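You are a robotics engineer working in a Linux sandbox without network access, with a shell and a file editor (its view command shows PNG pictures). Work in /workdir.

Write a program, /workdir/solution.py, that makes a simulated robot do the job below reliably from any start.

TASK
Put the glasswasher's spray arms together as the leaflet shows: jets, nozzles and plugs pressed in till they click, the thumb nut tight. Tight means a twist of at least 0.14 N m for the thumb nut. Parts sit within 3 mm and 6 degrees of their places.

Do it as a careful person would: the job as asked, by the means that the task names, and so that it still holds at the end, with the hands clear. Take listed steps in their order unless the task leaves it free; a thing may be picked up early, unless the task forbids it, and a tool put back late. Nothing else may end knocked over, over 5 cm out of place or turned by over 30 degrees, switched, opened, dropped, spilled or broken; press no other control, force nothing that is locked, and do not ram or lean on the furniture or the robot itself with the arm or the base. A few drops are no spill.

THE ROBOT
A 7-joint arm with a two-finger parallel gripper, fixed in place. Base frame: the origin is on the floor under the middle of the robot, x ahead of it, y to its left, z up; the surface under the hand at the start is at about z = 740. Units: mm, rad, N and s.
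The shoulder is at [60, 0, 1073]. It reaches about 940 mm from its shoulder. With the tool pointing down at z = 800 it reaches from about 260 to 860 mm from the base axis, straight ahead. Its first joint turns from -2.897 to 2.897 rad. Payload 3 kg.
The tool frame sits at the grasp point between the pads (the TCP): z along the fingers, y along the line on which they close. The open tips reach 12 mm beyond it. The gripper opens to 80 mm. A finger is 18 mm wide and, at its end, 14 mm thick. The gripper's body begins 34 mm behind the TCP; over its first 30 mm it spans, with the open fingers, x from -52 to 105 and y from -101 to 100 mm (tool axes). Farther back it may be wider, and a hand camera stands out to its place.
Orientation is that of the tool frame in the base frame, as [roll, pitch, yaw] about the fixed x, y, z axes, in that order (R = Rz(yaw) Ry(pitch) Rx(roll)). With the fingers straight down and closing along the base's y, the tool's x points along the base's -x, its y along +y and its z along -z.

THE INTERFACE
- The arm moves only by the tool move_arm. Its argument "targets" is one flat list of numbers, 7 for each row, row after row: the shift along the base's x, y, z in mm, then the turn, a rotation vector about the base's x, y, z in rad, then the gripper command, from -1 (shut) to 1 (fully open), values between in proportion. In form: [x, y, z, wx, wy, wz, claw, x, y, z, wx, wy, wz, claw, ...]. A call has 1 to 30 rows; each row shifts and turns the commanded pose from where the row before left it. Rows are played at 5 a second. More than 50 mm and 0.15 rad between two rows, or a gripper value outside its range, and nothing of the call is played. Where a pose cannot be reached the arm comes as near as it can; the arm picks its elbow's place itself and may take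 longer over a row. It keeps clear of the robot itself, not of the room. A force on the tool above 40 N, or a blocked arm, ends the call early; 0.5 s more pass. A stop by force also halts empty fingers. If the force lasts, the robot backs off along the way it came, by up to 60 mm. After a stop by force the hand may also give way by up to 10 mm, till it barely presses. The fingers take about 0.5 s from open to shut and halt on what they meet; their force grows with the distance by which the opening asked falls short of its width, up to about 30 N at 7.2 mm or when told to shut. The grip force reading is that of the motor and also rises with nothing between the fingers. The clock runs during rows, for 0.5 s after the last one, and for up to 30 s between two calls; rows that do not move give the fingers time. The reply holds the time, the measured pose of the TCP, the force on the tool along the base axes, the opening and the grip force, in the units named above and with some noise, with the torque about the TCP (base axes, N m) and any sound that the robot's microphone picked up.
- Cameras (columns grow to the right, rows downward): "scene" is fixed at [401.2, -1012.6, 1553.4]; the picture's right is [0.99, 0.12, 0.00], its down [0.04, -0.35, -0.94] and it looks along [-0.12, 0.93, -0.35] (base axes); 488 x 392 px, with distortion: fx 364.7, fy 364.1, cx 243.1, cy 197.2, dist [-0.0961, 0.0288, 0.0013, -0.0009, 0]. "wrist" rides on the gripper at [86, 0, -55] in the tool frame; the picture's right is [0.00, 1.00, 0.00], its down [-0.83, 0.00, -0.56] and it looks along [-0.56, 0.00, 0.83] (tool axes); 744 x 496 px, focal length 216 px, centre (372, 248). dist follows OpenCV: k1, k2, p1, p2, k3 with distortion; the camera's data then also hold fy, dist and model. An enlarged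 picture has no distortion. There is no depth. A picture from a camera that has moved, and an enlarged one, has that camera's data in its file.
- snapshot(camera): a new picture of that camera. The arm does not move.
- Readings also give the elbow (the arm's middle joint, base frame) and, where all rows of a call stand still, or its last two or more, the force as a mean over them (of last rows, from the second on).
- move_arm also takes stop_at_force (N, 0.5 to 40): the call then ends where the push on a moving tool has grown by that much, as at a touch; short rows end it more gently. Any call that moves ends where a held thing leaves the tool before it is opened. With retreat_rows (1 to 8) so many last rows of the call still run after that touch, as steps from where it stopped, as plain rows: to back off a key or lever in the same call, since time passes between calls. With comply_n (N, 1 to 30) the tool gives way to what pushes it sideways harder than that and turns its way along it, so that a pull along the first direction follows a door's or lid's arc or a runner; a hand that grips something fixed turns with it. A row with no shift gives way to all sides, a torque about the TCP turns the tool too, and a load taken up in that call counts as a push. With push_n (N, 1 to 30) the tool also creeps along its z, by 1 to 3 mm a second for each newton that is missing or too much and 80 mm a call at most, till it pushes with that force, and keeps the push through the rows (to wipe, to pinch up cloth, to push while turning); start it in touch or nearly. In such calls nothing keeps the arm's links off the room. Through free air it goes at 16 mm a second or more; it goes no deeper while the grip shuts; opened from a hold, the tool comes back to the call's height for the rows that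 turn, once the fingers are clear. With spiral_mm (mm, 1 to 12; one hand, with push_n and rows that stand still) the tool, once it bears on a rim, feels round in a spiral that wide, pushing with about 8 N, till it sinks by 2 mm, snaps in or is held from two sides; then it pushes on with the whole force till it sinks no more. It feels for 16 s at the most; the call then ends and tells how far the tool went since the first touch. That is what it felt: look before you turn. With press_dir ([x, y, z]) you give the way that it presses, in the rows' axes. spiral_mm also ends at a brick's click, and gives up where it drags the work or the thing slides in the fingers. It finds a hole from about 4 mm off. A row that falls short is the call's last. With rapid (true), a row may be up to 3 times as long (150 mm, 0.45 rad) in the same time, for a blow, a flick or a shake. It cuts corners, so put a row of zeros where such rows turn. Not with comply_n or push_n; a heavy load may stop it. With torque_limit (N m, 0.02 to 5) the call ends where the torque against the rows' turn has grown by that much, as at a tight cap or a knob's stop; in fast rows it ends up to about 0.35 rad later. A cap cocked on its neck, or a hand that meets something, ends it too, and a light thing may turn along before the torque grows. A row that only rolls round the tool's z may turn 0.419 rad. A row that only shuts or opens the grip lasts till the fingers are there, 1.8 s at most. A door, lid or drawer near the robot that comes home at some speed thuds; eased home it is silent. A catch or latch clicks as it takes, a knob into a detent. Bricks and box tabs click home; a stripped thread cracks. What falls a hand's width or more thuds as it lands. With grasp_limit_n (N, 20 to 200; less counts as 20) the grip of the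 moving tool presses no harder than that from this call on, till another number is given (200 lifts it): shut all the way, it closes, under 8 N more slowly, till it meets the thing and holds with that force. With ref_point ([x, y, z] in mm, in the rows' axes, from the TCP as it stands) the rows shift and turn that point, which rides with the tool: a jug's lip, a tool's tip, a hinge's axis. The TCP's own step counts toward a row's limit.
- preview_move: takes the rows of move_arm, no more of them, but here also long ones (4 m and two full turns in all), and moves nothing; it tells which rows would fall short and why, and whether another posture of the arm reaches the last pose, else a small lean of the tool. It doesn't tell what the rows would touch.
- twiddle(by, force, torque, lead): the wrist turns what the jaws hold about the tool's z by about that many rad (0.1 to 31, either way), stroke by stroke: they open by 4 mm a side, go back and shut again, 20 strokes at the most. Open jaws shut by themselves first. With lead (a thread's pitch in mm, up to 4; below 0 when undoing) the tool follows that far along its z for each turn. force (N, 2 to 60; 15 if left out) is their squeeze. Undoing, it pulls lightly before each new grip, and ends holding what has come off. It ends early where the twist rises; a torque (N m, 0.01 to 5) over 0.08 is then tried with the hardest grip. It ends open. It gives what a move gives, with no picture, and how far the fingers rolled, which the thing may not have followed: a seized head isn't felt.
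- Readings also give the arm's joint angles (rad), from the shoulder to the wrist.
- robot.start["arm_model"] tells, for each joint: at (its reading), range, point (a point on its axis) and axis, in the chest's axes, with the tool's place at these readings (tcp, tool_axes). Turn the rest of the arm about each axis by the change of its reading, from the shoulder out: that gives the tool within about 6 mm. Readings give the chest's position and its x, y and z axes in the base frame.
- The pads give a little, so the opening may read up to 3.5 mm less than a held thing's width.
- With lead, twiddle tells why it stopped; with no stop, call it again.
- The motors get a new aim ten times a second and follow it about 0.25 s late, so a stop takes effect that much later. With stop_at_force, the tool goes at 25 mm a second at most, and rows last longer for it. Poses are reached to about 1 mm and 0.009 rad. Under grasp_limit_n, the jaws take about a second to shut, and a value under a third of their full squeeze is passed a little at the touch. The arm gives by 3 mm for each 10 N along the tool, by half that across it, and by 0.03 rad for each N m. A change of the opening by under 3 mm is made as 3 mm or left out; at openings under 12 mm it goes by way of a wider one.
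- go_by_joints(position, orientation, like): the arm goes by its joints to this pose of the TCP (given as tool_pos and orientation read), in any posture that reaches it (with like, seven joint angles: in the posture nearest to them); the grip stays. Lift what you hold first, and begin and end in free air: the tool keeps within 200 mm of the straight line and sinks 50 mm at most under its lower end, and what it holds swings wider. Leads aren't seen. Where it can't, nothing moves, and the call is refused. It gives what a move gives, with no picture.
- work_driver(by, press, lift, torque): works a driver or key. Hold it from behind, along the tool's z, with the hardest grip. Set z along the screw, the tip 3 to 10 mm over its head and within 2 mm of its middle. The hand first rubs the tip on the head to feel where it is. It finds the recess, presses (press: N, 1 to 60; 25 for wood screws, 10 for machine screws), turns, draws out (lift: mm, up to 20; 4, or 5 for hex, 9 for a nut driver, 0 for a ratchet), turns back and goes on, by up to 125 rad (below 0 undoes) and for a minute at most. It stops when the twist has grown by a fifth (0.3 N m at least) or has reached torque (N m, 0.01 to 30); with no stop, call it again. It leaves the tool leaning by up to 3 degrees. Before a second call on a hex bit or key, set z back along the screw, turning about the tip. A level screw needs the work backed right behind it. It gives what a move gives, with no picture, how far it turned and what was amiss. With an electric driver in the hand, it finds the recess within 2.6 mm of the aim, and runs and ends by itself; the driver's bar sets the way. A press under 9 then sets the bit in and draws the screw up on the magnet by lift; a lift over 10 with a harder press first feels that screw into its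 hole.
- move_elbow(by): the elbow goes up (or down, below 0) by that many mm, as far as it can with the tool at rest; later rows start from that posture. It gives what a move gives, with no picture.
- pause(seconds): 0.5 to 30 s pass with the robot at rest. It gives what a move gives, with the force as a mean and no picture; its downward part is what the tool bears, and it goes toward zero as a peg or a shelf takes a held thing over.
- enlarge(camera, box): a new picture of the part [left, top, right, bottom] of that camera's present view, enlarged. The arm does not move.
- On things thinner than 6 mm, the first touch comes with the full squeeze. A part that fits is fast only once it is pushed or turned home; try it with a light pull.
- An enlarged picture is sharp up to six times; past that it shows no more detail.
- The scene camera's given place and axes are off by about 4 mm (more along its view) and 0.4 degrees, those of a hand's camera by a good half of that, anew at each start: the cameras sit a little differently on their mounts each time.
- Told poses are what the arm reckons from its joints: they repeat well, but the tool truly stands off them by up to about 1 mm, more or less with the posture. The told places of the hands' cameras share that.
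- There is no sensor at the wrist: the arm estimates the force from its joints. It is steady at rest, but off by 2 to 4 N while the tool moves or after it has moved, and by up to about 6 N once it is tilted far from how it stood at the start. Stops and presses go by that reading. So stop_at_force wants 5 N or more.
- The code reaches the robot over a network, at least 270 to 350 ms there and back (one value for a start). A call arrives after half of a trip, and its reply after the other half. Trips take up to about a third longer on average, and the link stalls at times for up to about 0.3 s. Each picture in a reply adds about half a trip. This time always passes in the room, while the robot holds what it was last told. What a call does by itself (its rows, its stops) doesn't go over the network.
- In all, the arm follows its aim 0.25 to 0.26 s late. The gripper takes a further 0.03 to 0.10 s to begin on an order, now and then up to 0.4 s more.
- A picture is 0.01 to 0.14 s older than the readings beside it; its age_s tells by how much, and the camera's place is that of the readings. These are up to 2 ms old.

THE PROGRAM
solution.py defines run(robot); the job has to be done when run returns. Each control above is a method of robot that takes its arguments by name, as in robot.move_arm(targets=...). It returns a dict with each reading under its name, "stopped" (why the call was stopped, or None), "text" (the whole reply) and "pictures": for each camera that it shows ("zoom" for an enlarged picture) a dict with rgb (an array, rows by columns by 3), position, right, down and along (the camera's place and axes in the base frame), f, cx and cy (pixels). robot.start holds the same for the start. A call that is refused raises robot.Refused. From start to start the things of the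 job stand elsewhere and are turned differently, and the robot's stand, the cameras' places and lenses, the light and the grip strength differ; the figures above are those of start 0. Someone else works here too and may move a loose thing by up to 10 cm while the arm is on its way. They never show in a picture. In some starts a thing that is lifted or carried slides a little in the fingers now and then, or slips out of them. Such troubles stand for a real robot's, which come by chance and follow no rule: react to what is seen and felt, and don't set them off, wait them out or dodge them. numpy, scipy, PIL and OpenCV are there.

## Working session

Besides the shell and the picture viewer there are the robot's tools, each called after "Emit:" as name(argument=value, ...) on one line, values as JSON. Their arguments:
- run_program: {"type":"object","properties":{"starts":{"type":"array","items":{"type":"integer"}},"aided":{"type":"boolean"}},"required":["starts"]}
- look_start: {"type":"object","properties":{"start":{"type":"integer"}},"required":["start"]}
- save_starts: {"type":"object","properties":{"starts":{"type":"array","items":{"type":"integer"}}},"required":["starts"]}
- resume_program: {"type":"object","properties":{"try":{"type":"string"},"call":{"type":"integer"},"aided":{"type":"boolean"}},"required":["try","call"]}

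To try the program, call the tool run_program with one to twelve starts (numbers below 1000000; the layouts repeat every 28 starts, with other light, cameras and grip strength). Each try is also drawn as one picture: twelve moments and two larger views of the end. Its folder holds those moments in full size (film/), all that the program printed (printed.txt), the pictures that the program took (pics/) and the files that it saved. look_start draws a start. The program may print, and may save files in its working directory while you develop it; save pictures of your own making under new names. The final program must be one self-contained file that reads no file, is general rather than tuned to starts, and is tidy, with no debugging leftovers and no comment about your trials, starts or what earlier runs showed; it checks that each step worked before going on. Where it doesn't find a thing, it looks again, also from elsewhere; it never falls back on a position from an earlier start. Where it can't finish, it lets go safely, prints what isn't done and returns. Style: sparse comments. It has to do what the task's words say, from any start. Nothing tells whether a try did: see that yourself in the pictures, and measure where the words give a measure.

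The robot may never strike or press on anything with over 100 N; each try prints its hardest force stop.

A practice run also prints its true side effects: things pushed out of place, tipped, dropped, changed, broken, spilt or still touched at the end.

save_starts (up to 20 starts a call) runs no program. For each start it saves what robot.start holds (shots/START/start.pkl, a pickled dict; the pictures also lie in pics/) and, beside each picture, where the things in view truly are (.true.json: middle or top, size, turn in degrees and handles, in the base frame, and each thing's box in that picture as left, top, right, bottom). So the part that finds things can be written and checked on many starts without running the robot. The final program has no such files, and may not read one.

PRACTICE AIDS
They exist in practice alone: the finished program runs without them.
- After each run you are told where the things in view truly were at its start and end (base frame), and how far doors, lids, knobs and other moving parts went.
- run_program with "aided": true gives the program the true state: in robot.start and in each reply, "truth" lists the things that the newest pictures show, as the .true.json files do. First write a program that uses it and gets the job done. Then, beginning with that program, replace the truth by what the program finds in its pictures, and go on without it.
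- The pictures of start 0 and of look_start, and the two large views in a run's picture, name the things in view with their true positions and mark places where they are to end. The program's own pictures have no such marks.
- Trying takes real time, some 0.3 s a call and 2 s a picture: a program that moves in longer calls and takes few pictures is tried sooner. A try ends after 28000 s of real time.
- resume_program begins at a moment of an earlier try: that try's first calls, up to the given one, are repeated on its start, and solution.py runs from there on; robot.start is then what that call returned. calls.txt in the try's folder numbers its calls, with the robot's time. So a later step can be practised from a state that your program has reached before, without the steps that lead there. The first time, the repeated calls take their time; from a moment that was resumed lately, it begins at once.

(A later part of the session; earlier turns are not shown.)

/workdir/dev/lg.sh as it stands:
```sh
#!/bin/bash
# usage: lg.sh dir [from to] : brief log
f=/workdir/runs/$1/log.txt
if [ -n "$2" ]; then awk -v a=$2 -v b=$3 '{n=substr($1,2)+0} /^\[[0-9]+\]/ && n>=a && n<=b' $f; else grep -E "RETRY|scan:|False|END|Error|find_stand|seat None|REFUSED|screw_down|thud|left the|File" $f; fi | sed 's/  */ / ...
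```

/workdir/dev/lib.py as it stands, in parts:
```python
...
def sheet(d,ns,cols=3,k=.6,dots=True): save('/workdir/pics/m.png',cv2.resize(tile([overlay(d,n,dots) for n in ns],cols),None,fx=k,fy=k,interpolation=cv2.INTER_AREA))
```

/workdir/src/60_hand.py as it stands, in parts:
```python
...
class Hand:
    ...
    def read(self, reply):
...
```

```bash
cd /workdir; dev/lg.sh 022_start30 486 775 | head -150; grep screw_down runs/022_start3*/log.txt
```

```text
[486] scan: [5.34 494.17 747.79] 70 new: [nozzle [6.3 497.1 748.4] t90 s0.84] gone: [] 
[486] next_plan: clock 894.0 nozzle [6.3 497.1 748.4] t90 s0.84 cost 1.46 w17 tilts -14/76 held [-13. 0. 11.] lift 1.0 seat [-0. -65.] at [42. 644. 845.] (4s)
[491] loose: True d[0.26 -0.29 0.04] a0.7 s0.95 
[493] loose: True d[0.01 0.11 -0.1 ] a0.6 s0.95 
[497] take: w15.5 
[500] load: d[-0.87 -0.6 -0.05] r[-0. -0.8 -0.01] s0.90 
[500] stand: True d[0.22 0.5 -1.18] r[0.03 0.06 0.08] s0.66 
[503] load: d[-0.14 -0.04 0.15] r[0. 0.24 -0. ] s0.91 
[503] stand: True d[-0.03 0.29 -0.33] r[0.08 0. -0.06] s0.73 
[506] bring: height 1.5 F[-0.3 -1.6 2.8] 
[511] stand: True d[-0.29 0.22 0.44] r[-0.03 -0.05 -0.14] s0.75 
[511] seated: True nozzle [41.6 645.1 845.7] t0 s0.97 d[-0.08 0.1 1.74] 
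[528] stand: True d[-0.45 0.6 -0.15] r[-0.2 0.03 0.67] s0.80 
[528] seated: True nozzle [42. 646.5 845.3] t0 s0.97 d[0.21 0.01 1.35] 
[545] stand: True d[0.66 0.52 0.26] r[0.18 -0.08 0.21] s0.73 
[545] seated: True nozzle [42.5 646.9 845.6] t0 s0.86 d[0.04 0.1 1.43] 
[560] next_plan: clock 1006.3 nozzle [242.4 444.6 753.5] t90 s0.87 cost 3.52 w27 tilts 0/0 held [-9. 5. 10.] lift 0.8 seat None at [5. 514. 748.] (5s)
[562] loose: True d[0.17 -0.65 -0.17] a0.9 s0.93 
[564] loose: True d[0.05 -0.05 -0.08] a0.6 s0.92 
[568] take: w25.8 
[572] read: [-0.4 505.8 760.2] F[0. 0. 2.2] w25.8 TOUCH
[573] read: [-0.4 505.9 760.2] F[-0.1 -0.7 2.9] w25.8 TOUCH
[585] scan: [5.24 514.26 747.85] 70 new: [nozzle [4.6 515.2 748.3] t90 s0.86] gone: [] 
[585] next_plan: clock 1061.5 nozzle [4.6 515.2 748.3] t90 s0.86 cost 1.45 w17 tilts -14/76 held [-13. 0. 11.] lift 1.0 seat [0. 65.] at [-50. 738. 844.] 
[590] loose: True d[0.09 -0.15 0.14] a1.1 s0.94 
[592] loose: True d[-0.02 0.05 -0.13] a0.3 s0.91 
[596] take: w15.5 
[601] load: d[-1.04 -1. -0.79] r[-0. 0.91 -0.02] s0.92 
[601] stand: True d[0.15 -0.1 -1.02] r[-0.13 0.02 1.85] s0.70 
[604] load: d[-0.09 0.15 0.7 ] r[0. 0.03 -0. ] s0.90 
[604] stand: True d[0.27 0.11 -0. ] r[0.04 -0.06 0.07] s0.72 
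[607] bring: height 1.8 F[0. 0.1 2.2] 
[614] stand: True d[-0.56 0.32 0.75] r[0.09 -0.02 0.04] s0.76 
[614] seated: True nozzle [-51.6 737.3 845.2] t0 s0.94 d[-0.1 0.11 1.29] 
[623] read: [-52. 739.1 869.8] F[-0.8 1.6 14.6] w0.0 [heard: snap] 
[624] next_plan: clock 1127.3 nozzle [208.5 440.8 754.1] t86 s0.86 cost 1.75 w17 tilts -10/76 held [-7. 0. 11.] lift 4.5 seat [-0. -125.] at [88. 608. 844.] 
[627] loose: True d[0.04 0.04 0.58] a4.7 s0.84 
[629] loose: True d[-0. 0.47 0.12] a3.0 s0.84 
[633] take: w15.1 
[637] trace: REFUSED go_by_joints 
[639] load: d[-0.64 -0.1 1. ] r[0. -3.01 0. ] s0.94 
[639] stand: True d[0.65 -0.84 0.37] r[-0.08 0.12 0.22] s0.74 
[642] load: d[-0.54 -0.56 -0.04] r[-0. -1.42 -0.01] s0.95 
[642] stand: True d[-0.09 0.11 -0.22] r[-0.08 -0.04 -0.04] s0.72 
[645] bring: height 5.5 F[-1.1 -0.6 0.1] 
[650] stand: True d[-0.2 0.42 -0.08] r[0.12 0.11 -0.1 ] s0.70 
[650] seated: True nozzle [88.6 607.9 845.3] t0 s0.97 d[0.04 0.08 1.49] 
[660] stand: True d[-0.77 0.52 0.33] r[-0.02 -0.03 -0.13] s0.68 
[660] seated: True nozzle [87.5 608.3 845.5] t0 s0.96 d[-0.04 0.11 1.25] 
[670] stand: True d[-0.38 -0.37 0.11] r[-0.02 0.05 0.06] s0.78 
[670] seated: True nozzle [87.4 608.1 845.3] t0 s0.97 d[0.04 0.19 1.08] 
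[678] next_plan: clock 1229.2 nozzle [268.9 520.4 757.4] t0 s0.91 cost 0.30 w17 tilts 0/0 held [0. 0. 16.] lift 1.0 seat [0. 125.] at [-96. 778. 845.] 
[680] loose: True d[-0.3 0.4 -0.04] a0.0 s0.94 
[682] loose: True d[0.01 0.17 0.01] a0.0 s0.93 
[686] take: w15.6 
[688] load: d[-1.14 0.32 -0.27] r[-0. -0.23 0. ] s0.92 
[688] stand: True d[0.23 -0.43 -0.41] r[-0.09 -0.18 -0.13] s0.84 
[691] load: d[0.32 0.03 0.4 ] r[-0. 0.08 0. ] s0.95 
[691] stand: True d[0.16 0.27 0.16] r[0.02 -0.02 -0.03] s0.69 
[694] bring: height 1.1 F[0.4 0.1 0.3] 
[699] stand: True d[0.85 -0.38 -0.14] r[0.04 0.04 0.07] s0.82 
[699] seated: True nozzle [-94.9 777.8 845.9] t0 s0.90 d[-0.09 0.19 1.97] 
[709] stand: True d[1.17 -0.42 -0.12] r[0.04 0.07 0.21] s0.67 
[709] seated: True nozzle [-94.1 777. 845.6] t0 s0.90 d[-0.2 0.25 1.66] 
[719] stand: True d[-0.28 -0.51 -0.11] r[0.03 -0.1 -0.44] s0.65 
[719] seated: True nozzle [-93.7 777.1 845. ] t0 s0.94 d[-0.04 0.21 1.31] 
[727] next_plan: clock 1299.3 thrust washer [159.1 734.2 742.4] t0 s0.87 cost 0.86 w34 tilts 0/0 held [0. 0. 16.] lift 0.7 seat [0. 0.] at [-2. 691. 845.] 
[730] loose: True d[-1.08 -0.13 -0.12] a0.0 s0.98 
[732] loose: True d[0.15 0.08 0.42] a0.0 s0.87 
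[736] take: w32.6 
[738] load: d[-1.54 -0.05 -0.19] r[-0. 1.89 0. ] s0.97 
[738] stand: True d[-0.89 0.28 0.25] r[0.02 0.24 0.11] s0.82 
[741] load: d[-0.26 0.16 0.9 ] r[0. -0.04 -0. ] s0.94 
[741] stand: True d[-0.15 -0.02 0.55] r[0. 0.01 -0.04] s0.81 
[745] bring: height 1.8 F[-3.7 9.5 1. ] 
[749] stand: True d[0.11 -0.08 -0.22] r[-0.01 -0.17 0. ] s0.74 
[749] seated: True thrust washer [-3.9 692.5 844.1] t0 s0.78 d[-0.67 0.89 -1.25] 
[749] next_plan: clock 1336.0 thumb nut [320.3 738.8 744.2] t0 s0.80 cost 0.08 w34 tilts 0/0 held [0. 0. 16.] lift 0.7 seat [0. 0.] at [-3. 692. 855.] 
[751] loose: True d[-0.28 -0.77 -0.05] a0.0 s0.62 
[753] loose: True d[-0.01 1.44 -0.83] a0.0 s0.59 
[757] take: w34.9 
[759] load: d[-0.83 0.15 0.81] r[-0.01 2.75 0. ] s0.86 
[759] stand: True d[0.05 0.23 0.04] r[-0.02 0.08 0.01] s0.80 
[762] load: d[0.37 0.41 -0.03] r[0.01 -0.19 -0. ] s0.87 
[762] stand: True d[-0.21 0.1 0.14] r[0.1 0.09 -0.01] s0.79 
[765] bring: height 10.2 F[-1.5 2. -0.2] 
[766] read: [-3. 691.3 876.5] F[-0.5 -0.4 -1.4] w54.2 
[767] read: [-3. 690.2 872.9] F[1. 0.3 -1.2] w52.0 
[768] read: [-3.5 691.1 871.9] F[0.3 1.2 0.7] w52.7 the twist at the wrist rose to the torque asked for 
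[768] screw_down: clock: 1530.7 | tool_pos: [-3.5, 691.1, 871.9] | orientation: [3.141, 0.019, -1.04] | force: [0.3, 1.2, 0.7] | mean force: [0.24, 1.21, 0.59] | moment: [-0.16, 0.12, -0.01] | width: 52.7 | gri
[772] stand: True d[0.24 -0.29 -0.29] r[-0.19 -0.06 -0.67] s0.79 
[772] seated: True thumb nut [-3.7 692.7 855.7] t0 s0.67 d[-0.69 0.85 0.4 ] 
runs/022_start30/log.txt:[768] screw_down: clock: 1530.7 | tool_pos: [-3.5, 691.1, 871.9] | orientation: [3.141, 0.019, -1.04] | force: [0.3, 1.2, 0.7] | mean force: [0.24, 1.21, 0.59] | moment: [-0.16, 0.12, -0.01] | width: 52.7 | gripper_force: 0.1 | joint angles: [1.279, 0.728, 0.457, 1.616, -0.382, 0.869, -0.222] | elbow: [101.8, 265.0, 1259.9] | chest position: [-0.1, 0.1, 1073.1] | chest axes: [[1.0, 0.0, 0.0], [0.0, 1.0, 0.0], [0.0, 0.0, 1.0]] | fingers rolled: 4.555 | strokes: 4 | stopped: the twist at the wrist rose to the torqu 
runs/022_start36/log.txt:[714] screw_down: clock: 1463.9 | tool_pos: [-14.3, 626.4, 875.4] | orientation: [-3.128, 0.024, -0.616] | force: [-0.1, 1.7, 1.0] | mean force: [-0.19, 1.7, 1.02] | moment: [-0.22, -0.23, 0.19] | width: 52.0 | gripper_force: 0.1 | joint angles: [1.175, 0.565, 0.545, 1.915, -0.408, 0.745, -0.578] | elbow: [109.0, 227.9, 1302.0] | chest position: [0.2, 0.2, 1072.9] | chest axes: [[1.0, 0.0, 0.0], [0.0, 1.0, 0.0], [0.0, 0.0, 1.0]] | fingers rolled: 6.353 | strokes: 5 | stopped: the twist at the wrist rose to the to 
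```

```bash
cd /workdir; ls runs/022_start30 | grep -v pkl; cat dev/lib.py; sed -n 505,540p runs/022_start30/calls.txt | cut -c1-260
```

```text
calls.txt
film
film.png
log.txt
pics
printed.txt
solution.py
import glob,json,pickle,time,os,sys
exec(''.join(open(f).read() for f in sorted(glob.glob('/workdir/src/*.py'))))
np.set_printoptions(precision=2,suppress=True,linewidth=200)
def load(f):
    c=json.load(open(f[:-4]+'.json')); c['rgb']=cv2.imread(f)[...,::-1].copy(); return c
def save(f,im):
    im=np.asarray(im)
    if im.dtype!=np.uint8: im=np.clip(im*140,0,255).astype(np.uint8)
    cv2.imwrite(f,im[...,::-1] if im.ndim==3 else im)
def truth(s):
    seen={}
    for c in('scene','wrist'):
        for t in json.load(open(f'/workdir/shots/{s%28}/pics/000_{c}.true.json'))['things']: seen[(t['name'],tuple(t['centre']))]=t
    return list(seen.values())
def tile(ims,cols):
    h=max(i.shape[0] for i in ims); w=max(i.shape[1] for i in ims); out=np.zeros((h*-(-len(ims)//cols),w*cols,3),ims[0].dtype)
    for k,i in enumerate(ims): out[k//cols*h:k//cols*h+i.shape[0],k%cols*w:k%cols*w+i.shape[1]]=i if i.ndim==3 else i[...,None]
    return out
def draw(v,things,others=(),im=None,col=(255,0,255)):
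    im=v.raw.copy() if im is None else im
    for t in things:
        for u in v.project(visible_edges(t,v,others)[0]): cv2.circle(im,tuple(np.round(u*8).astype(int)),6,col,-1,cv2.LINE_AA,3)
    return im
def dims(make,x,sets,reaches=(3,2,1.5,1,1,.7,.7,.5),lens=None,slack=level(20,1,.1,.003)):
    """sets: list of (thing, views)"""
    from scipy.spatial import cKDTree
    x=np.array(x,float); x0=x.copy(); n=len(x); z0=[t.pos.copy() for t,_ in sets]
    for reach in reaches:
        S=make(*x); P=[make(*(x+.004*np.eye(n)[i])) for i in range(n)]; T=cKDTree(S.edges[:,0]); J=[];O=[];W=[]
        N=n+6*len(sets)+6
        for k,(t,vs) in enumerate(sets):
            t.shape=S
            for v in vs:
                p,m,o,w,px=match_edges(t,v,reach)
                if not len(p): continue
                i=T.query(t.local(p))[1]; j=np.zeros((len(p),N))
                for c,q in enumerate(P):
                    if len(q.edges)==len(S.edges): j[:,c]=(((q.edges[i,0]-S.edges[i,0])@t.R.T)*m).sum(1)/.004
                j[:,n+6*k:n+6*k+6]=np.c_[m,np.cross(p-t.pos,m)]
                if lens: j[:,-6:]=-np.c_[np.cross(p-v.eye,m)@v.axes/200,m@v.axes]
                J.append(j);O.append(o);W.append(w/np.hypot(.1,.3*px)**2/9)
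        J,O,W=map(np.concatenate,(J,O,W)); s=np.zeros(N); pr=np.diag(1/np.r_[np.ones(n)*2,np.tile(slack,len(sets)),np.ones(6)]**2)
        d=np.r_[x-x0,np.concatenate([np.r_[t.pos-z,rotvec(t.R@rot_z(t.yaw).T)] for (t,_),z in zip(sets,z0)]),np.zeros(6)]
        for wd in(2,3,4):
            w=W/(1+((O-J@s)/(reach/wd))**2)**2; H=J.T*w@J+pr; s=np.linalg.solve(H,J.T@(w*O)-pr@d)
        x+=s[:n]
        for k,(t,vs) in enumerate(sets):
            t.pos=t.pos+s[n+6*k:n+6*k+3]; t.R=rot(s[n+6*k+3:n+6*k+6])@t.R
        if lens:
            lens.error=lens.error+s[-6:]
            for t,vs in sets:
                for v in vs: v.mount(lens.error)
    print(make.__name__,dict(zip(make.__code__.co_varnames,np.round(x,2).tolist())),'sd',np.sqrt(np.diag(np.linalg.inv(H)))[:n],'med',np.median(abs(O)).round(3),[t.pos for t,_ in sets][:3],lens.error if lens else '')
    return x
def views(d,lens=None):
    L=lens or Lens(); out=[]
    for tag,pos,R,w,told,f,c,png in pickle.load(open(d+'/views.pkl','rb')):
        v=View(dict(rgb=cv2.imdecode(png,1),position=told[0],right=told[1][:,0],down=told[1][:,1],along=told[1][:,2],f=f,cx=c[0]+.5,cy=c[1]+.5),L)
        v.hide([Thing(fingers(w),pos,R),Thing(HAND_FRONT,pos,R)],2.5); v.tag=tag; v.hand=(pos,R,w); out.append(v)
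    if lens is None: balance(out[0],out[0].raw[465:])
    return out
SH={s.name:s for s in(JET,PLUG,NOZZLE,BUSH,SPACER,WASHER,NUT,HUB,WASH_ARM,RINSE_ARM)}; SH.update(tray=TRAY,rack=RACK,leaflet=LEAFLET)
def crop(v,t,size=110,half=22,name=None,others=(),dots=True):
    c=head_middle(t) if hasattr(t.shape,'band') else t.pos; u=v.project(c); k=size/2/(half*v.f/max(v.depth(c),1))
    im=np.clip(v.raw*v.lens.gain*150,0,255).astype(np.uint8) if name is None else np.repeat(np.clip(v.map(name)*170,0,255).astype(np.uint8)[...,None],3,2)
    M=np.array([[k,0,size/2-k*u[0]],[0,k,size/2-k*u[1]]]); im=cv2.warpAffine(im,M,(size,size),flags=cv2.INTER_CUBIC)
    if dots:
      for p in v.project(visible_edges(t,v,others)[0]):
        p=np.round(M@np.r_[p,1]).astype(int)
        if 0<=p.min() and p.max()<size: im[p[1],p[0]]=(255,0,255) if t.shape.colour!='red' else (0,255,0)
    return im
SH.update(table=TABLE.shape)
def unpk(t):
    if t is None: return None
    if isinstance(t[0],str): return TABLE if t[0]=='table' else Thing(SH[t[0]],t[1],t[2])
    s=Shape(); s.blocks=t[0]; return Thing(s,t[1],t[2])
class Fake:
    class Refused(Exception): pass
    def __init__(s,n): s.start=pickle.load(open(f'/workdir/shots/{n%28}/start.pkl','rb'))
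def job_from(W,n=0):
    J=Job(Fake(n)); B=J.bench; B.fixtures=[unpk(t) for t in W['fixtures']]; B.loose=[unpk(t) for t in W['loose']]
    B.trays=[t for t in B.fixtures if t.shape is TRAY]; B.rack=([t for t in B.fixtures if t.shape is RACK]+[None])[0]; B.stand=unpk(W['stand'])
    for t in W['mounted']: B.add_mounted(unpk(t))
    B.wanted={SH[k]:v for k,v in W['wanted'].items()}; J.hand.q=W['q']; J.hand.load=unpk(W['load']); J.hand.lens.error=W['err']; J.hand.lens.gain=W['gain']
    return J
def moment(d,n):
    pos,R,w,told,f,c,err,gain,jpg,W=pickle.load(open(f'/workdir/runs/{d}/v{n:04d}.pkl','rb'))
    J=job_from(W,int(d.split('start')[1].split('_')[0])); H=J.hand; H.pos,H.R,H.width=pos,R,w
    v=View(dict(rgb=cv2.imdecode(jpg,1)[...,::-1].copy(),position=told[0],right=told[1][:,0],down=told[1][:,1],along=told[1][:,2],f=f,cx=c[0]+.5,cy=c[1]+.5),H.lens)
    v.hide([H.body(),Thing(HAND_FRONT,pos,R)],1.2); return J,v
def shots(d,a=0,b=9999): return [n for n in sorted(int(f[-8:-4]) for f in glob.glob(f'/workdir/runs/{d}/v*.pkl')) if a<=n<=b]
def overlay(d,n,dots=True):
    J,v=moment(d,n); B=J.bench; im=v.raw.copy()
    if dots:
        ld=[J.carried()] if J.hand.load else []
        im=draw(v,[B.stand,*[t for t in B.loose+B.fixtures if len(t.shape.edges)]],ld,im); im=draw(v,ld,(),im,(0,255,255))
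    cv2.putText(im,str(n),(5,25),0,.9,(255,0,0),2); return im
def sheet(d,ns,cols=3,k=.6,dots=True): save('/workdir/pics/m.png',cv2.resize(tile([overlay(d,n,dots) for n in ns],cols),None,fx=k,fy=k,interpolation=cv2.INTER_AREA))
505 933.6 s move_arm
506 934.6 s move_arm
507 936.1 s move_arm
508 937.5 s move_arm
509 938.7 s move_arm
510 942.9 s go_by_joints
511 943.2 s enlarge
512 945.7 s move_arm
513 947.0 s move_arm
514 948.2 s move_arm
515 949.4 s move_arm
516 950.6 s move_arm
517 951.8 s move_arm
518 953.0 s move_arm
519 954.2 s move_arm
520 955.4 s move_arm
521 956.5 s move_arm
522 957.7 s move_arm
523 958.9 s move_arm
524 960.1 s move_arm
525 961.3 s move_arm
526 962.7 s move_arm
527 964.6 s go_by_joints
528 964.9 s enlarge
529 967.3 s move_arm
530 968.9 s move_arm
531 970.1 s move_arm
532 971.3 s move_arm
533 972.5 s move_arm
534 973.7 s move_arm
535 974.9 s move_arm
536 976.1 s move_arm
537 977.2 s move_arm
538 978.4 s move_arm
539 979.6 s move_arm
540 980.8 s move_arm
```

```bash
cd /workdir; ls dev /tmp/*.py; cat src/20_kin.py; cat runs/022_start30/printed.txt; cat dev/ed.py
```

```text
/tmp/a.py
/tmp/e.py
/tmp/only_survey.py

dev:
b.py
build.sh
cal.py
ed.py
h.py
hub.py
ik.py
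lg.sh
lib.py
o.py
prof.py
s1.py
s2.py
sim.py
t1.py
t10.py
t2.py
t3.py
t4.py
t5.py
t6.py
t7.py
t8.py
t9.py
trace.py
why.py
world0.pkl
world18.pkl
world21.pkl
world23.pkl
world4.pkl
world8.pkl
MAST, HEAD = np.array([-174.0, 186.0]), np.array([-115.0, 175.0, 1550.0])


class Kinematics:
    """Forward and inverse kinematics of the arm, for many postures at once."""

    def __init__(self, start):
        model = start["arm_model"]
        axes, origin = np.array(start["chest axes"]).T, np.array(start["chest position"])
        self.points = np.array(model["point"]) @ axes.T + origin
        self.axes = unit(np.array(model["axis"]) @ axes.T)
        self.tcp = axes @ model["tcp"] + origin
        self.tool = Rotation.from_matrix(axes @ np.array(model["tool_axes"]).T).as_matrix()
        self.zero = np.array(model["at"])
        self.low, self.high = np.array(model["range"]).T
        self.cross = np.cross(np.eye(3), self.axes[:, None, :])
        self.shoulder = self.points[0]

    def forward(self, q):
        d = (np.atleast_2d(q) - self.zero)[..., None, None]
        turns = np.eye(3) + np.sin(d) * self.cross + (1 - np.cos(d)) * (self.cross @ self.cross)
        R, t = np.broadcast_to(np.eye(3), (len(d), 3, 3)), np.zeros((len(d), 3))
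        points, axes = [], []
        for i in range(7):
            points.append(R @ self.points[i] + t)
            axes.append(R @ self.axes[i])
            R = R @ turns[:, i]
            t = points[-1] - R @ self.points[i]
        return R @ self.tcp + t, R @ self.tool, np.stack(points, 1), np.stack(axes, 1)

    def linearise(self, q, p, R):
        here, frame, points, axes = self.forward(q)
        jac = np.concatenate([np.cross(axes, here[:, None] - points) / 400, axes], 2)
        return np.hstack([(p - here) / 400, rotvec(R @ frame.transpose(0, 2, 1))]), jac

    def solve(self, p, R, seed, steps=25, swivel=None):
        """Postures that reach the poses, and whether they do; with swivel the elbow is steered too."""
        q = np.array(np.broadcast_to(seed, (len(p), 7)))
        for k in range(steps):
            error, jac = self.linearise(q, p, R)
            flat = jac.transpose(0, 2, 1)
            inverse = jac @ np.linalg.inv(flat @ jac + (2e-3 if k < steps - 4 else 2e-4) * np.eye(6))
            move = inverse @ error[..., None]
            if swivel is not None and k < steps - 4:
                pull = np.maximum(self.low + 0.5 - q, 0) - np.maximum(q - self.high + 0.5, 0)
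                pull[:, 2] -= 0.5 * (q[:, 2] - swivel)
                move += 0.5 * (np.eye(7) - inverse @ flat) @ pull[..., None]
            move = move[..., 0]
            move /= np.maximum(1, np.abs(move).max(1, keepdims=True) / 0.5)
            q = np.clip(q + move, self.low + 0.03, self.high - 0.03)
        return q, norm(self.linearise(q, p, R)[0]) < 0.004

    def postures(self, p, R):
        """Elbow-up postures for the poses."""
        azimuth = bearing(p - self.shoulder)
        side = R[:, :, 1]
        spin = wrap(bearing(side) - np.pi / 2 - azimuth - 0.78) + 0.78
        seed = np.tile([0.0, 0.3, 0.0, 1.8, 0.0, 1.0, 0.0], (len(p), 1))
        seed[:, 0], seed[:, 6] = azimuth, np.clip(-spin, self.low[6] + 0.2, self.high[6] - 0.2)
        q, reached = self.solve(p, R, seed, swivel=0.0)
        for swivel in (0.35, 0.7, 1.05):
            tight = reached & (self.own_room(q) < 15)
            if tight.any():
                q[tight], reached[tight] = self.solve(p[tight], R[tight], q[tight], swivel=swivel)
        return q, reached & (self.own_room(q) > 0)

    def own_room(self, q):
        """Spare distance from the forearm to the robot's mast and head."""
        joints = self.forward(q)[2]
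        limb = np.linspace(joints[:, 3], joints[:, 5], 8, axis=1)
        return np.minimum(norm(limb[..., :2] - MAST) - 110, norm(limb - HEAD) - 210).min(1)

    def ease(self, q):
        """Room to the nearest joint limit, and distance from a singular posture."""
        jac = self.linearise(q, np.zeros(3), np.eye(3))[1]
        room = np.minimum(q - self.low, self.high - q).min(1)
        return room, np.linalg.svd(jac, compute_uv=False)[:, -1]


Not done: a rinse nozzle did not click; a rinse nozzle did not click; a rinse nozzle did not click
def sub(f,a,b):
    f='/workdir/src/'+f if not f.startswith('/') else f
    s=open(f).read(); assert s.count(a)==1,(f,a[:60],s.count(a)); open(f,'w').write(s.replace(a,b))
def cut(f,a,b,new):
    """replace from marker a up to (not including) marker b; b None = end"""
    f='/workdir/src/'+f if not f.startswith('/') else f
    s=open(f).read(); assert s.count(a)==1,(f,a,s.count(a)); i=s.index(a); j=len(s) if b is None else s.index(b,i+1); open(f,'w').write(s[:i]+new+s[j:])
```

```bash
cd /workdir; dev/lg.sh 022_start29 60 142; echo; dev/lg.sh 022_start33 280 330;  dev/lg.sh 022_start33 522 562
```

```text
[62] stand: True d[0.21 0.36 0.17] r[-0. -0.03 0. ] s0.77 
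[62] seated: True arm [296.7 480.7 787.6] t0 s0.82 d[-0.42 -0.53 -0.57] 
[62] next_plan: clock 137.9 jet [656. 342.4 754.1] t91 s0.97 cost 0.89 w28 tilts 0/0 held [-3. 4. 8.] lift 0.8 seat None at [482. 481. 750.] (18s)
[64] loose: True d[0.05 0.88 -0.15] a1.1 s0.96 
[66] loose: True d[-0.23 0.27 -0.34] a2.1 s0.96 
[70] take: w26.8 
[85] scan: [482.22 480.51 749.89] 70 new: [jet [481.2 479.5 751.1] t91 s0.95] gone: [] 
[85] next_plan: clock 201.2 jet [481.2 479.5 751.1] t91 s0.95 cost 1.47 w21 tilts 31/-60 held [9. 0. 13.] lift 3.0 seat [40. 0.] at [323. 451. 808.] (3s)
[87] loose: True d[0.06 0.26 -0.32] a2.1 s0.93 
[89] loose: True d[0.19 -0.05 -0.4 ] a2.0 s0.93 
[93] take: w19.4 
[95] load: d[-3.06 0.98 3.09] r[-0. 1.71 -0. ] s0.83 
[95] stand: True d[-2.29 -0.24 0.49] r[0.1 0.11 -1.19] s0.72 
[98] load: d[0. 0. 0.] r[0. 0. 0.] s0.83 
[98] stand: True d[-0.3 -0.44 -0.05] r[-0.16 -0.09 0.92] s0.72 
[100] read: [331.8 447.9 830.2] F[1.9 0.3 1.6] w19.4 TOUCH
[103] load: d[0. 0. 0.] r[0. 0. 0.] s0.83 
[103] stand: True d[-0.1 -0.14 0.05] r[0. -0.01 0.32] s0.71 
[105] read: [331.5 448.6 830.1] F[0.9 0.1 1. ] w19.4 TOUCH
[108] load: d[0. 0. 0.] r[0. 0. 0.] s0.83 
[108] stand: True d[0.54 0.15 0.12] r[0.02 -0.02 0.13] s0.72 
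[110] read: [331.9 448.1 830.1] F[1.3 -0.2 0.9] w19.4 TOUCH
[113] load: d[-0.82 -0.86 0.3 ] r[0.01 0.31 -0.02] s0.72 
[113] stand: True d[-0.09 -0.03 -0.01] r[-0.01 -0.02 0.22] s0.69 
[115] read: [332.7 448.2 830.3] F[1.4 0.2 1.2] w19.4 TOUCH
[117] RETRY in bring: the jet does not go into its place | [332.4 447.6 874.2] w19.4 None
[119] load: d[-1.39 0.85 0.9 ] r[0. 0.44 -0.01] s0.83 
[119] stand: True d[-0.32 0.48 0.1 ] r[0.09 0.13 -0.38] s0.69 
[122] load: d[0. 0. 0.] r[0. 0. 0.] s0.83 
[122] stand: True d[0.01 -0.53 0.09] r[-0.06 -0.05 1.02] s0.75 
[124] read: [335. 448.3 830.5] F[0.8 0. 1.2] w19.4 TOUCH
[127] load: d[-0.62 0.07 0.64] r[0.01 -0.68 -0.01] s0.70 
[127] stand: True d[-0.41 -0.19 -0.09] r[-0.02 -0.03 0.28] s0.71 
[129] read: [335.6 448.5 830.6] F[1.3 1.4 1.3] w19.4 TOUCH
[132] load: d[0. 0. 0.] r[0. 0. 0.] s0.70 
[132] stand: True d[0.3 0.02 0.07] r[-0.02 0.01 -0.01] s0.72 
[134] read: [335.5 448.3 830.6] F[2. -0.7 1.7] w19.4 TOUCH
[137] load: d[0. 0. 0.] r[0. 0. 0.] s0.70 
[137] stand: True d[-0.41 -0.12 -0.11] r[-0.03 -0.02 0.22] s0.71 
[139] read: [335.8 448.3 830.3] F[0.9 -0.5 1.3] w19.4 TOUCH
[141] RETRY in bring: the jet does not go into its place | [334.8 448.1 873.3] w19.4 None
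[141] RETRY in set_down: pose out of reach | [334.8 448.1 873.3] w19.4 None
[141] RETRY in set_down: pose out of reach | [334.8 448.1 873.3] w19.4 None
[141] RETRY in set_down: pose out of reach | [334.8 448.1 873.3] w19.4 None
[141] RETRY in set_down: pose out of reach | [334.8 448.1 873.3] w19.4 None
[141] RETRY in set_down: pose out of reach | [334.8 448.1 873.3] w19.4 None
[141] RETRY in set_down: pose out of reach | [334.8 448.1 873.3] w19.4 None
[141] RETRY in set_down: pose out of reach | [334.8 448.1 873.3] w19.4 None
[141] RETRY in set_down: pose out of reach | [334.8 448.1 873.3] w19.4 None
[141] RETRY in set_down: pose out of reach | [334.8 448.1 873.3] w19.4 None
[141] RETRY in set_down: pose out of reach | [334.8 448.1 873.3] w19.4 None
[141] RETRY in set_down: pose out of reach | [334.8 448.1 873.3] w19.4 None
[142] read: [335.8 448. 830.5] F[2.6 -0.2 2.2] w19.4 TOUCH

[287] read: [415.2 440.7 832. ] F[-6.9 -9.3 20.8] w0.0 [heard: snap] 
[288] next_plan: clock 485.9 plug [725.2 411.9 749.8] t8 s0.96 cost 0.82 w24 tilts 32/24 held [-9. 0. 14.] lift 1.0 seat [139. 0.] at [584. 661. 807.] (5s)
[290] loose: True d[-1.38 -0.29 -0.02] a1.5 s0.98 
[292] loose: True d[0.34 0.31 -0.21] a2.0 s0.97 
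[296] take: w22.9 
[298] load: d[-3.12 0.02 1.2 ] r[0. 2.31 -0. ] s0.88 
[298] stand: True d[-0.99 0.36 0.52] r[-0.17 0.08 0.04] s0.73 
[301] load: d[-0.7 0.03 1.1 ] r[0. 5.64 -0. ] s0.88 
[301] stand: True d[-0.63 -0.3 0.54] r[-0.03 0.01 -0.2 ] s0.91 
[303] load: d[1.2 0.15 -0.95] r[0.01 4.69 0. ] s0.89 
[303] stand: True d[0.45 0.53 0.53] r[0.04 -0.02 0.02] s0.84 
[306] load: d[0.42 -0.37 0.02] r[0.01 2.5 -0. ] s0.90 
[306] stand: True d[-0.11 -0.02 -0.32] r[-0.03 0.04 0.05] s0.88 
[309] load: d[0.03 0.06 0.08] r[0.01 1.59 -0. ] s0.90 
[309] stand: True d[-0. -0.07 -0.1 ] r[-0.04 0.02 0.02] s0.90 
[310] RETRY in bring: the plug does not go into its place | [589.9 661.5 879.9] w22.9 None
[310] RETRY in bring: pose out of reach | [589.9 661.5 879.9] w22.9 None
[313] load: d[-0.93 0.93 1.91] r[-0.01 3.59 0. ] s0.87 
[326] scan: [724.15 411.92 749.55] 70 new: [plug [719.6 393.2 755.3] t90 s0.94] gone: [] 
[326] next_plan: clock 553.2 plug [719.6 393.2 755.3] t90 s0.94 cost 1.03 w24 tilts -8/-7 held [-3. 0. 7.] lift 0.8 seat None at [298. 536. 751.] (7s)
[328] loose: True d[-0.5 -0.38 -0.12] a1.1 s0.95 
[330] loose: True d[0.11 0.19 -0.22] a0.6 s0.93 
[522] scan: [297.79 535.55 747.8 ] 70 new: [nozzle [294.7 537.6 748.5] t89 s0.94] gone: [] 
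[522] next_plan: clock 961.5 nozzle [294.7 537.6 748.5] t89 s0.94 cost 1.51 w17 tilts 44/-45 held [5. 0. 16.] lift 3.0 seat [-0. -65.] at [550. 512. 844.] 
[526] loose: True d[0.06 -0.04 0.06] a0.8 s0.95 
[528] loose: True d[0.15 -0.07 0.01] a0.7 s0.95 
[532] take: w15.7 
[537] load: d[-1.44 0.79 1.95] r[-0.01 -0.89 0.01] s0.74 
[537] stand: True d[-0.13 1.3 0.53] r[0.04 0.13 -0.31] s0.79 
[540] load: d[-0.88 0.41 0.87] r[-0.01 0.29 0.01] s0.71 
[540] stand: True d[-0.01 -0.01 0.01] r[-0.07 0.08 0.17] s0.77 
[542] bring: height 5.2 F[-0.6 1.8 5. ] 
[543] read: [551. 501.4 865.6] F[-0.3 1.6 -0.3] w22.6 [heard: thud] 
[547] stand: True d[-0.14 -0. -0.45] r[0.18 -0.07 0.13] s0.88 
[547] seated: False nozzle [549.8 512.7 847.1] t0 s0.00 d[0.1 0.04 3.3 ] 
[550] stand: True d[0.4 -0.59 -0.19] r[0.06 0.02 0.17] s0.85 
[550] seated: False nozzle [550.4 512.2 848.7] t0 s0.00 d[0.07 0.1 5.08] 
[552] stand: True d[-0.94 -0.11 -0.23] r[-0.15 -0.04 -0.12] s0.84 
[552] seated: False nozzle [549.2 512.1 843.5] t0 s0.00 d[0. 0. 0.] 
[554] stand: True d[1.84 -1.09 0.06] r[-0.09 -0.1 -0.16] s0.89 
[554] seated: False nozzle [550.7 511.1 843.7] t0 s0.00 d[-0. -0. -0.] 
[554] RETRY in mount: the nozzle is not in its hole | [538.3 522.5 1009.5] w0.0 None
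[562] scan: [549.91 512.83 844.34] 170 new: [nozzle [524.2 518.6 762.6] t93 s0.77] gone: [] (4s)
[562] next_plan: clock 1037.1 nozzle [554. 260.6 763.1] t160 s0.94 cost 1.95 w17 tilts 35/-24 held [-0. 0. 5.] lift 0.8 seat None at [297. 536. 751.] (39s)
```

```bash
cd /workdir; export OMP_NUM_THREADS=1; python3 -c "
exec(open('dev/lib.py').read())
sheet('022_start29',[87,89,95,98,103,119],k=.66)
"
```

```text
Traceback (most recent call last):
  File "<string>", line 3, in <module>
    sheet('022_start29',[87,89,95,98,103,119],k=.66)
    ~~~~~^^^^^^^^^^^^^^^^^^^^^^^^^^^^^^^^^^^^^^^^^^^
  File "<string>", line 98, in sheet
  File "<string>", line 95, in overlay
AttributeError: 'Job' object has no attribute 'carried'
```

View /workdir/pics/m.png

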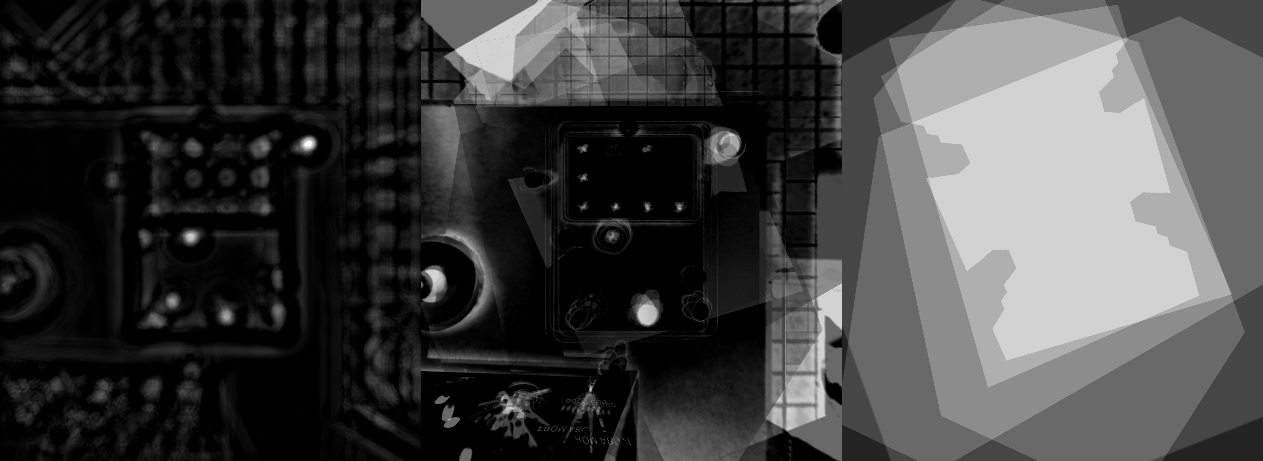

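```bash
cd /workdir; export OMP_NUM_THREADS=1; sed -i 's/ld=\[J.carried()\]/ld=[J.hand.carried()]/' dev/lib.py; python3 -c "
exec(open('dev/lib.py').read())
sheet('022_start29',[87,89,95,98,103,119],k=.66)
"
```

```text
(no output)
```

View /workdir/pics/m.png

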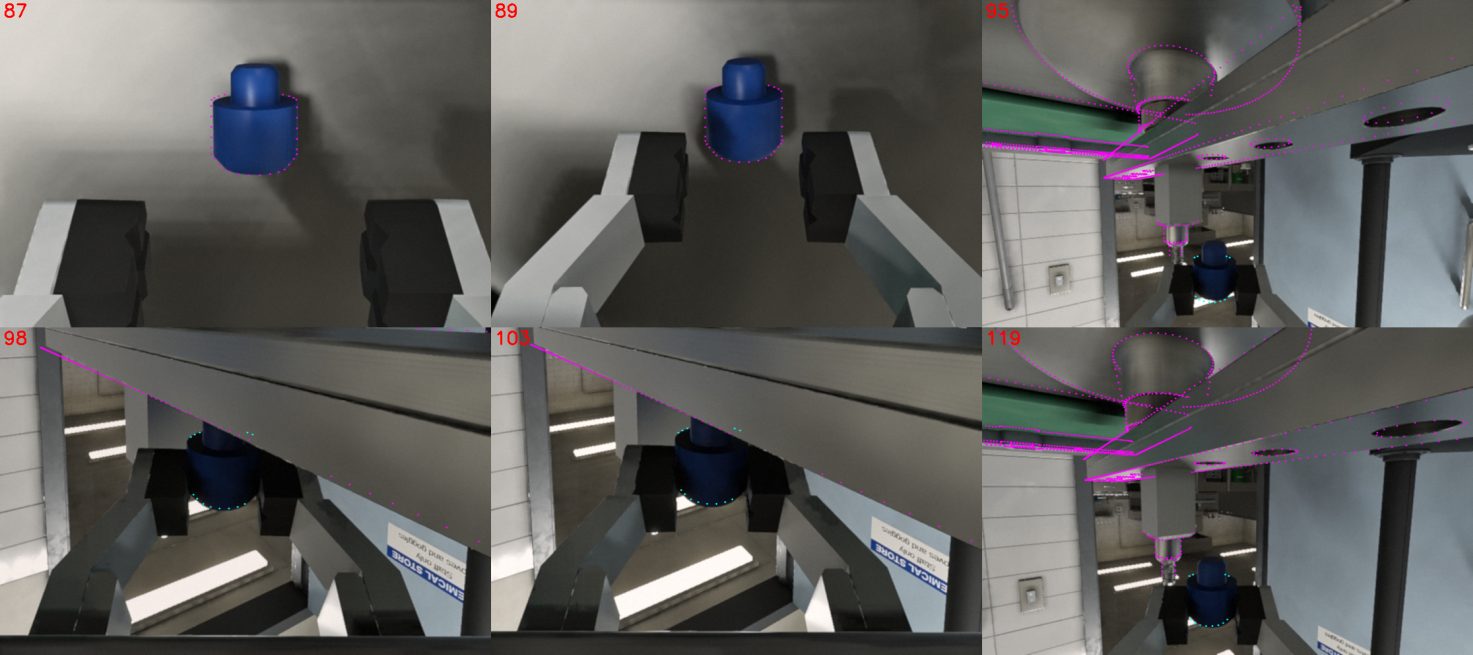

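```bash
cd /workdir; export OMP_NUM_THREADS=1; python3 -c "
exec(open('dev/lib.py').read())
sheet('022_start33',[290,292,298,301,303,309,528,537,540],k=.66)
"
```

```text
(no output)
```

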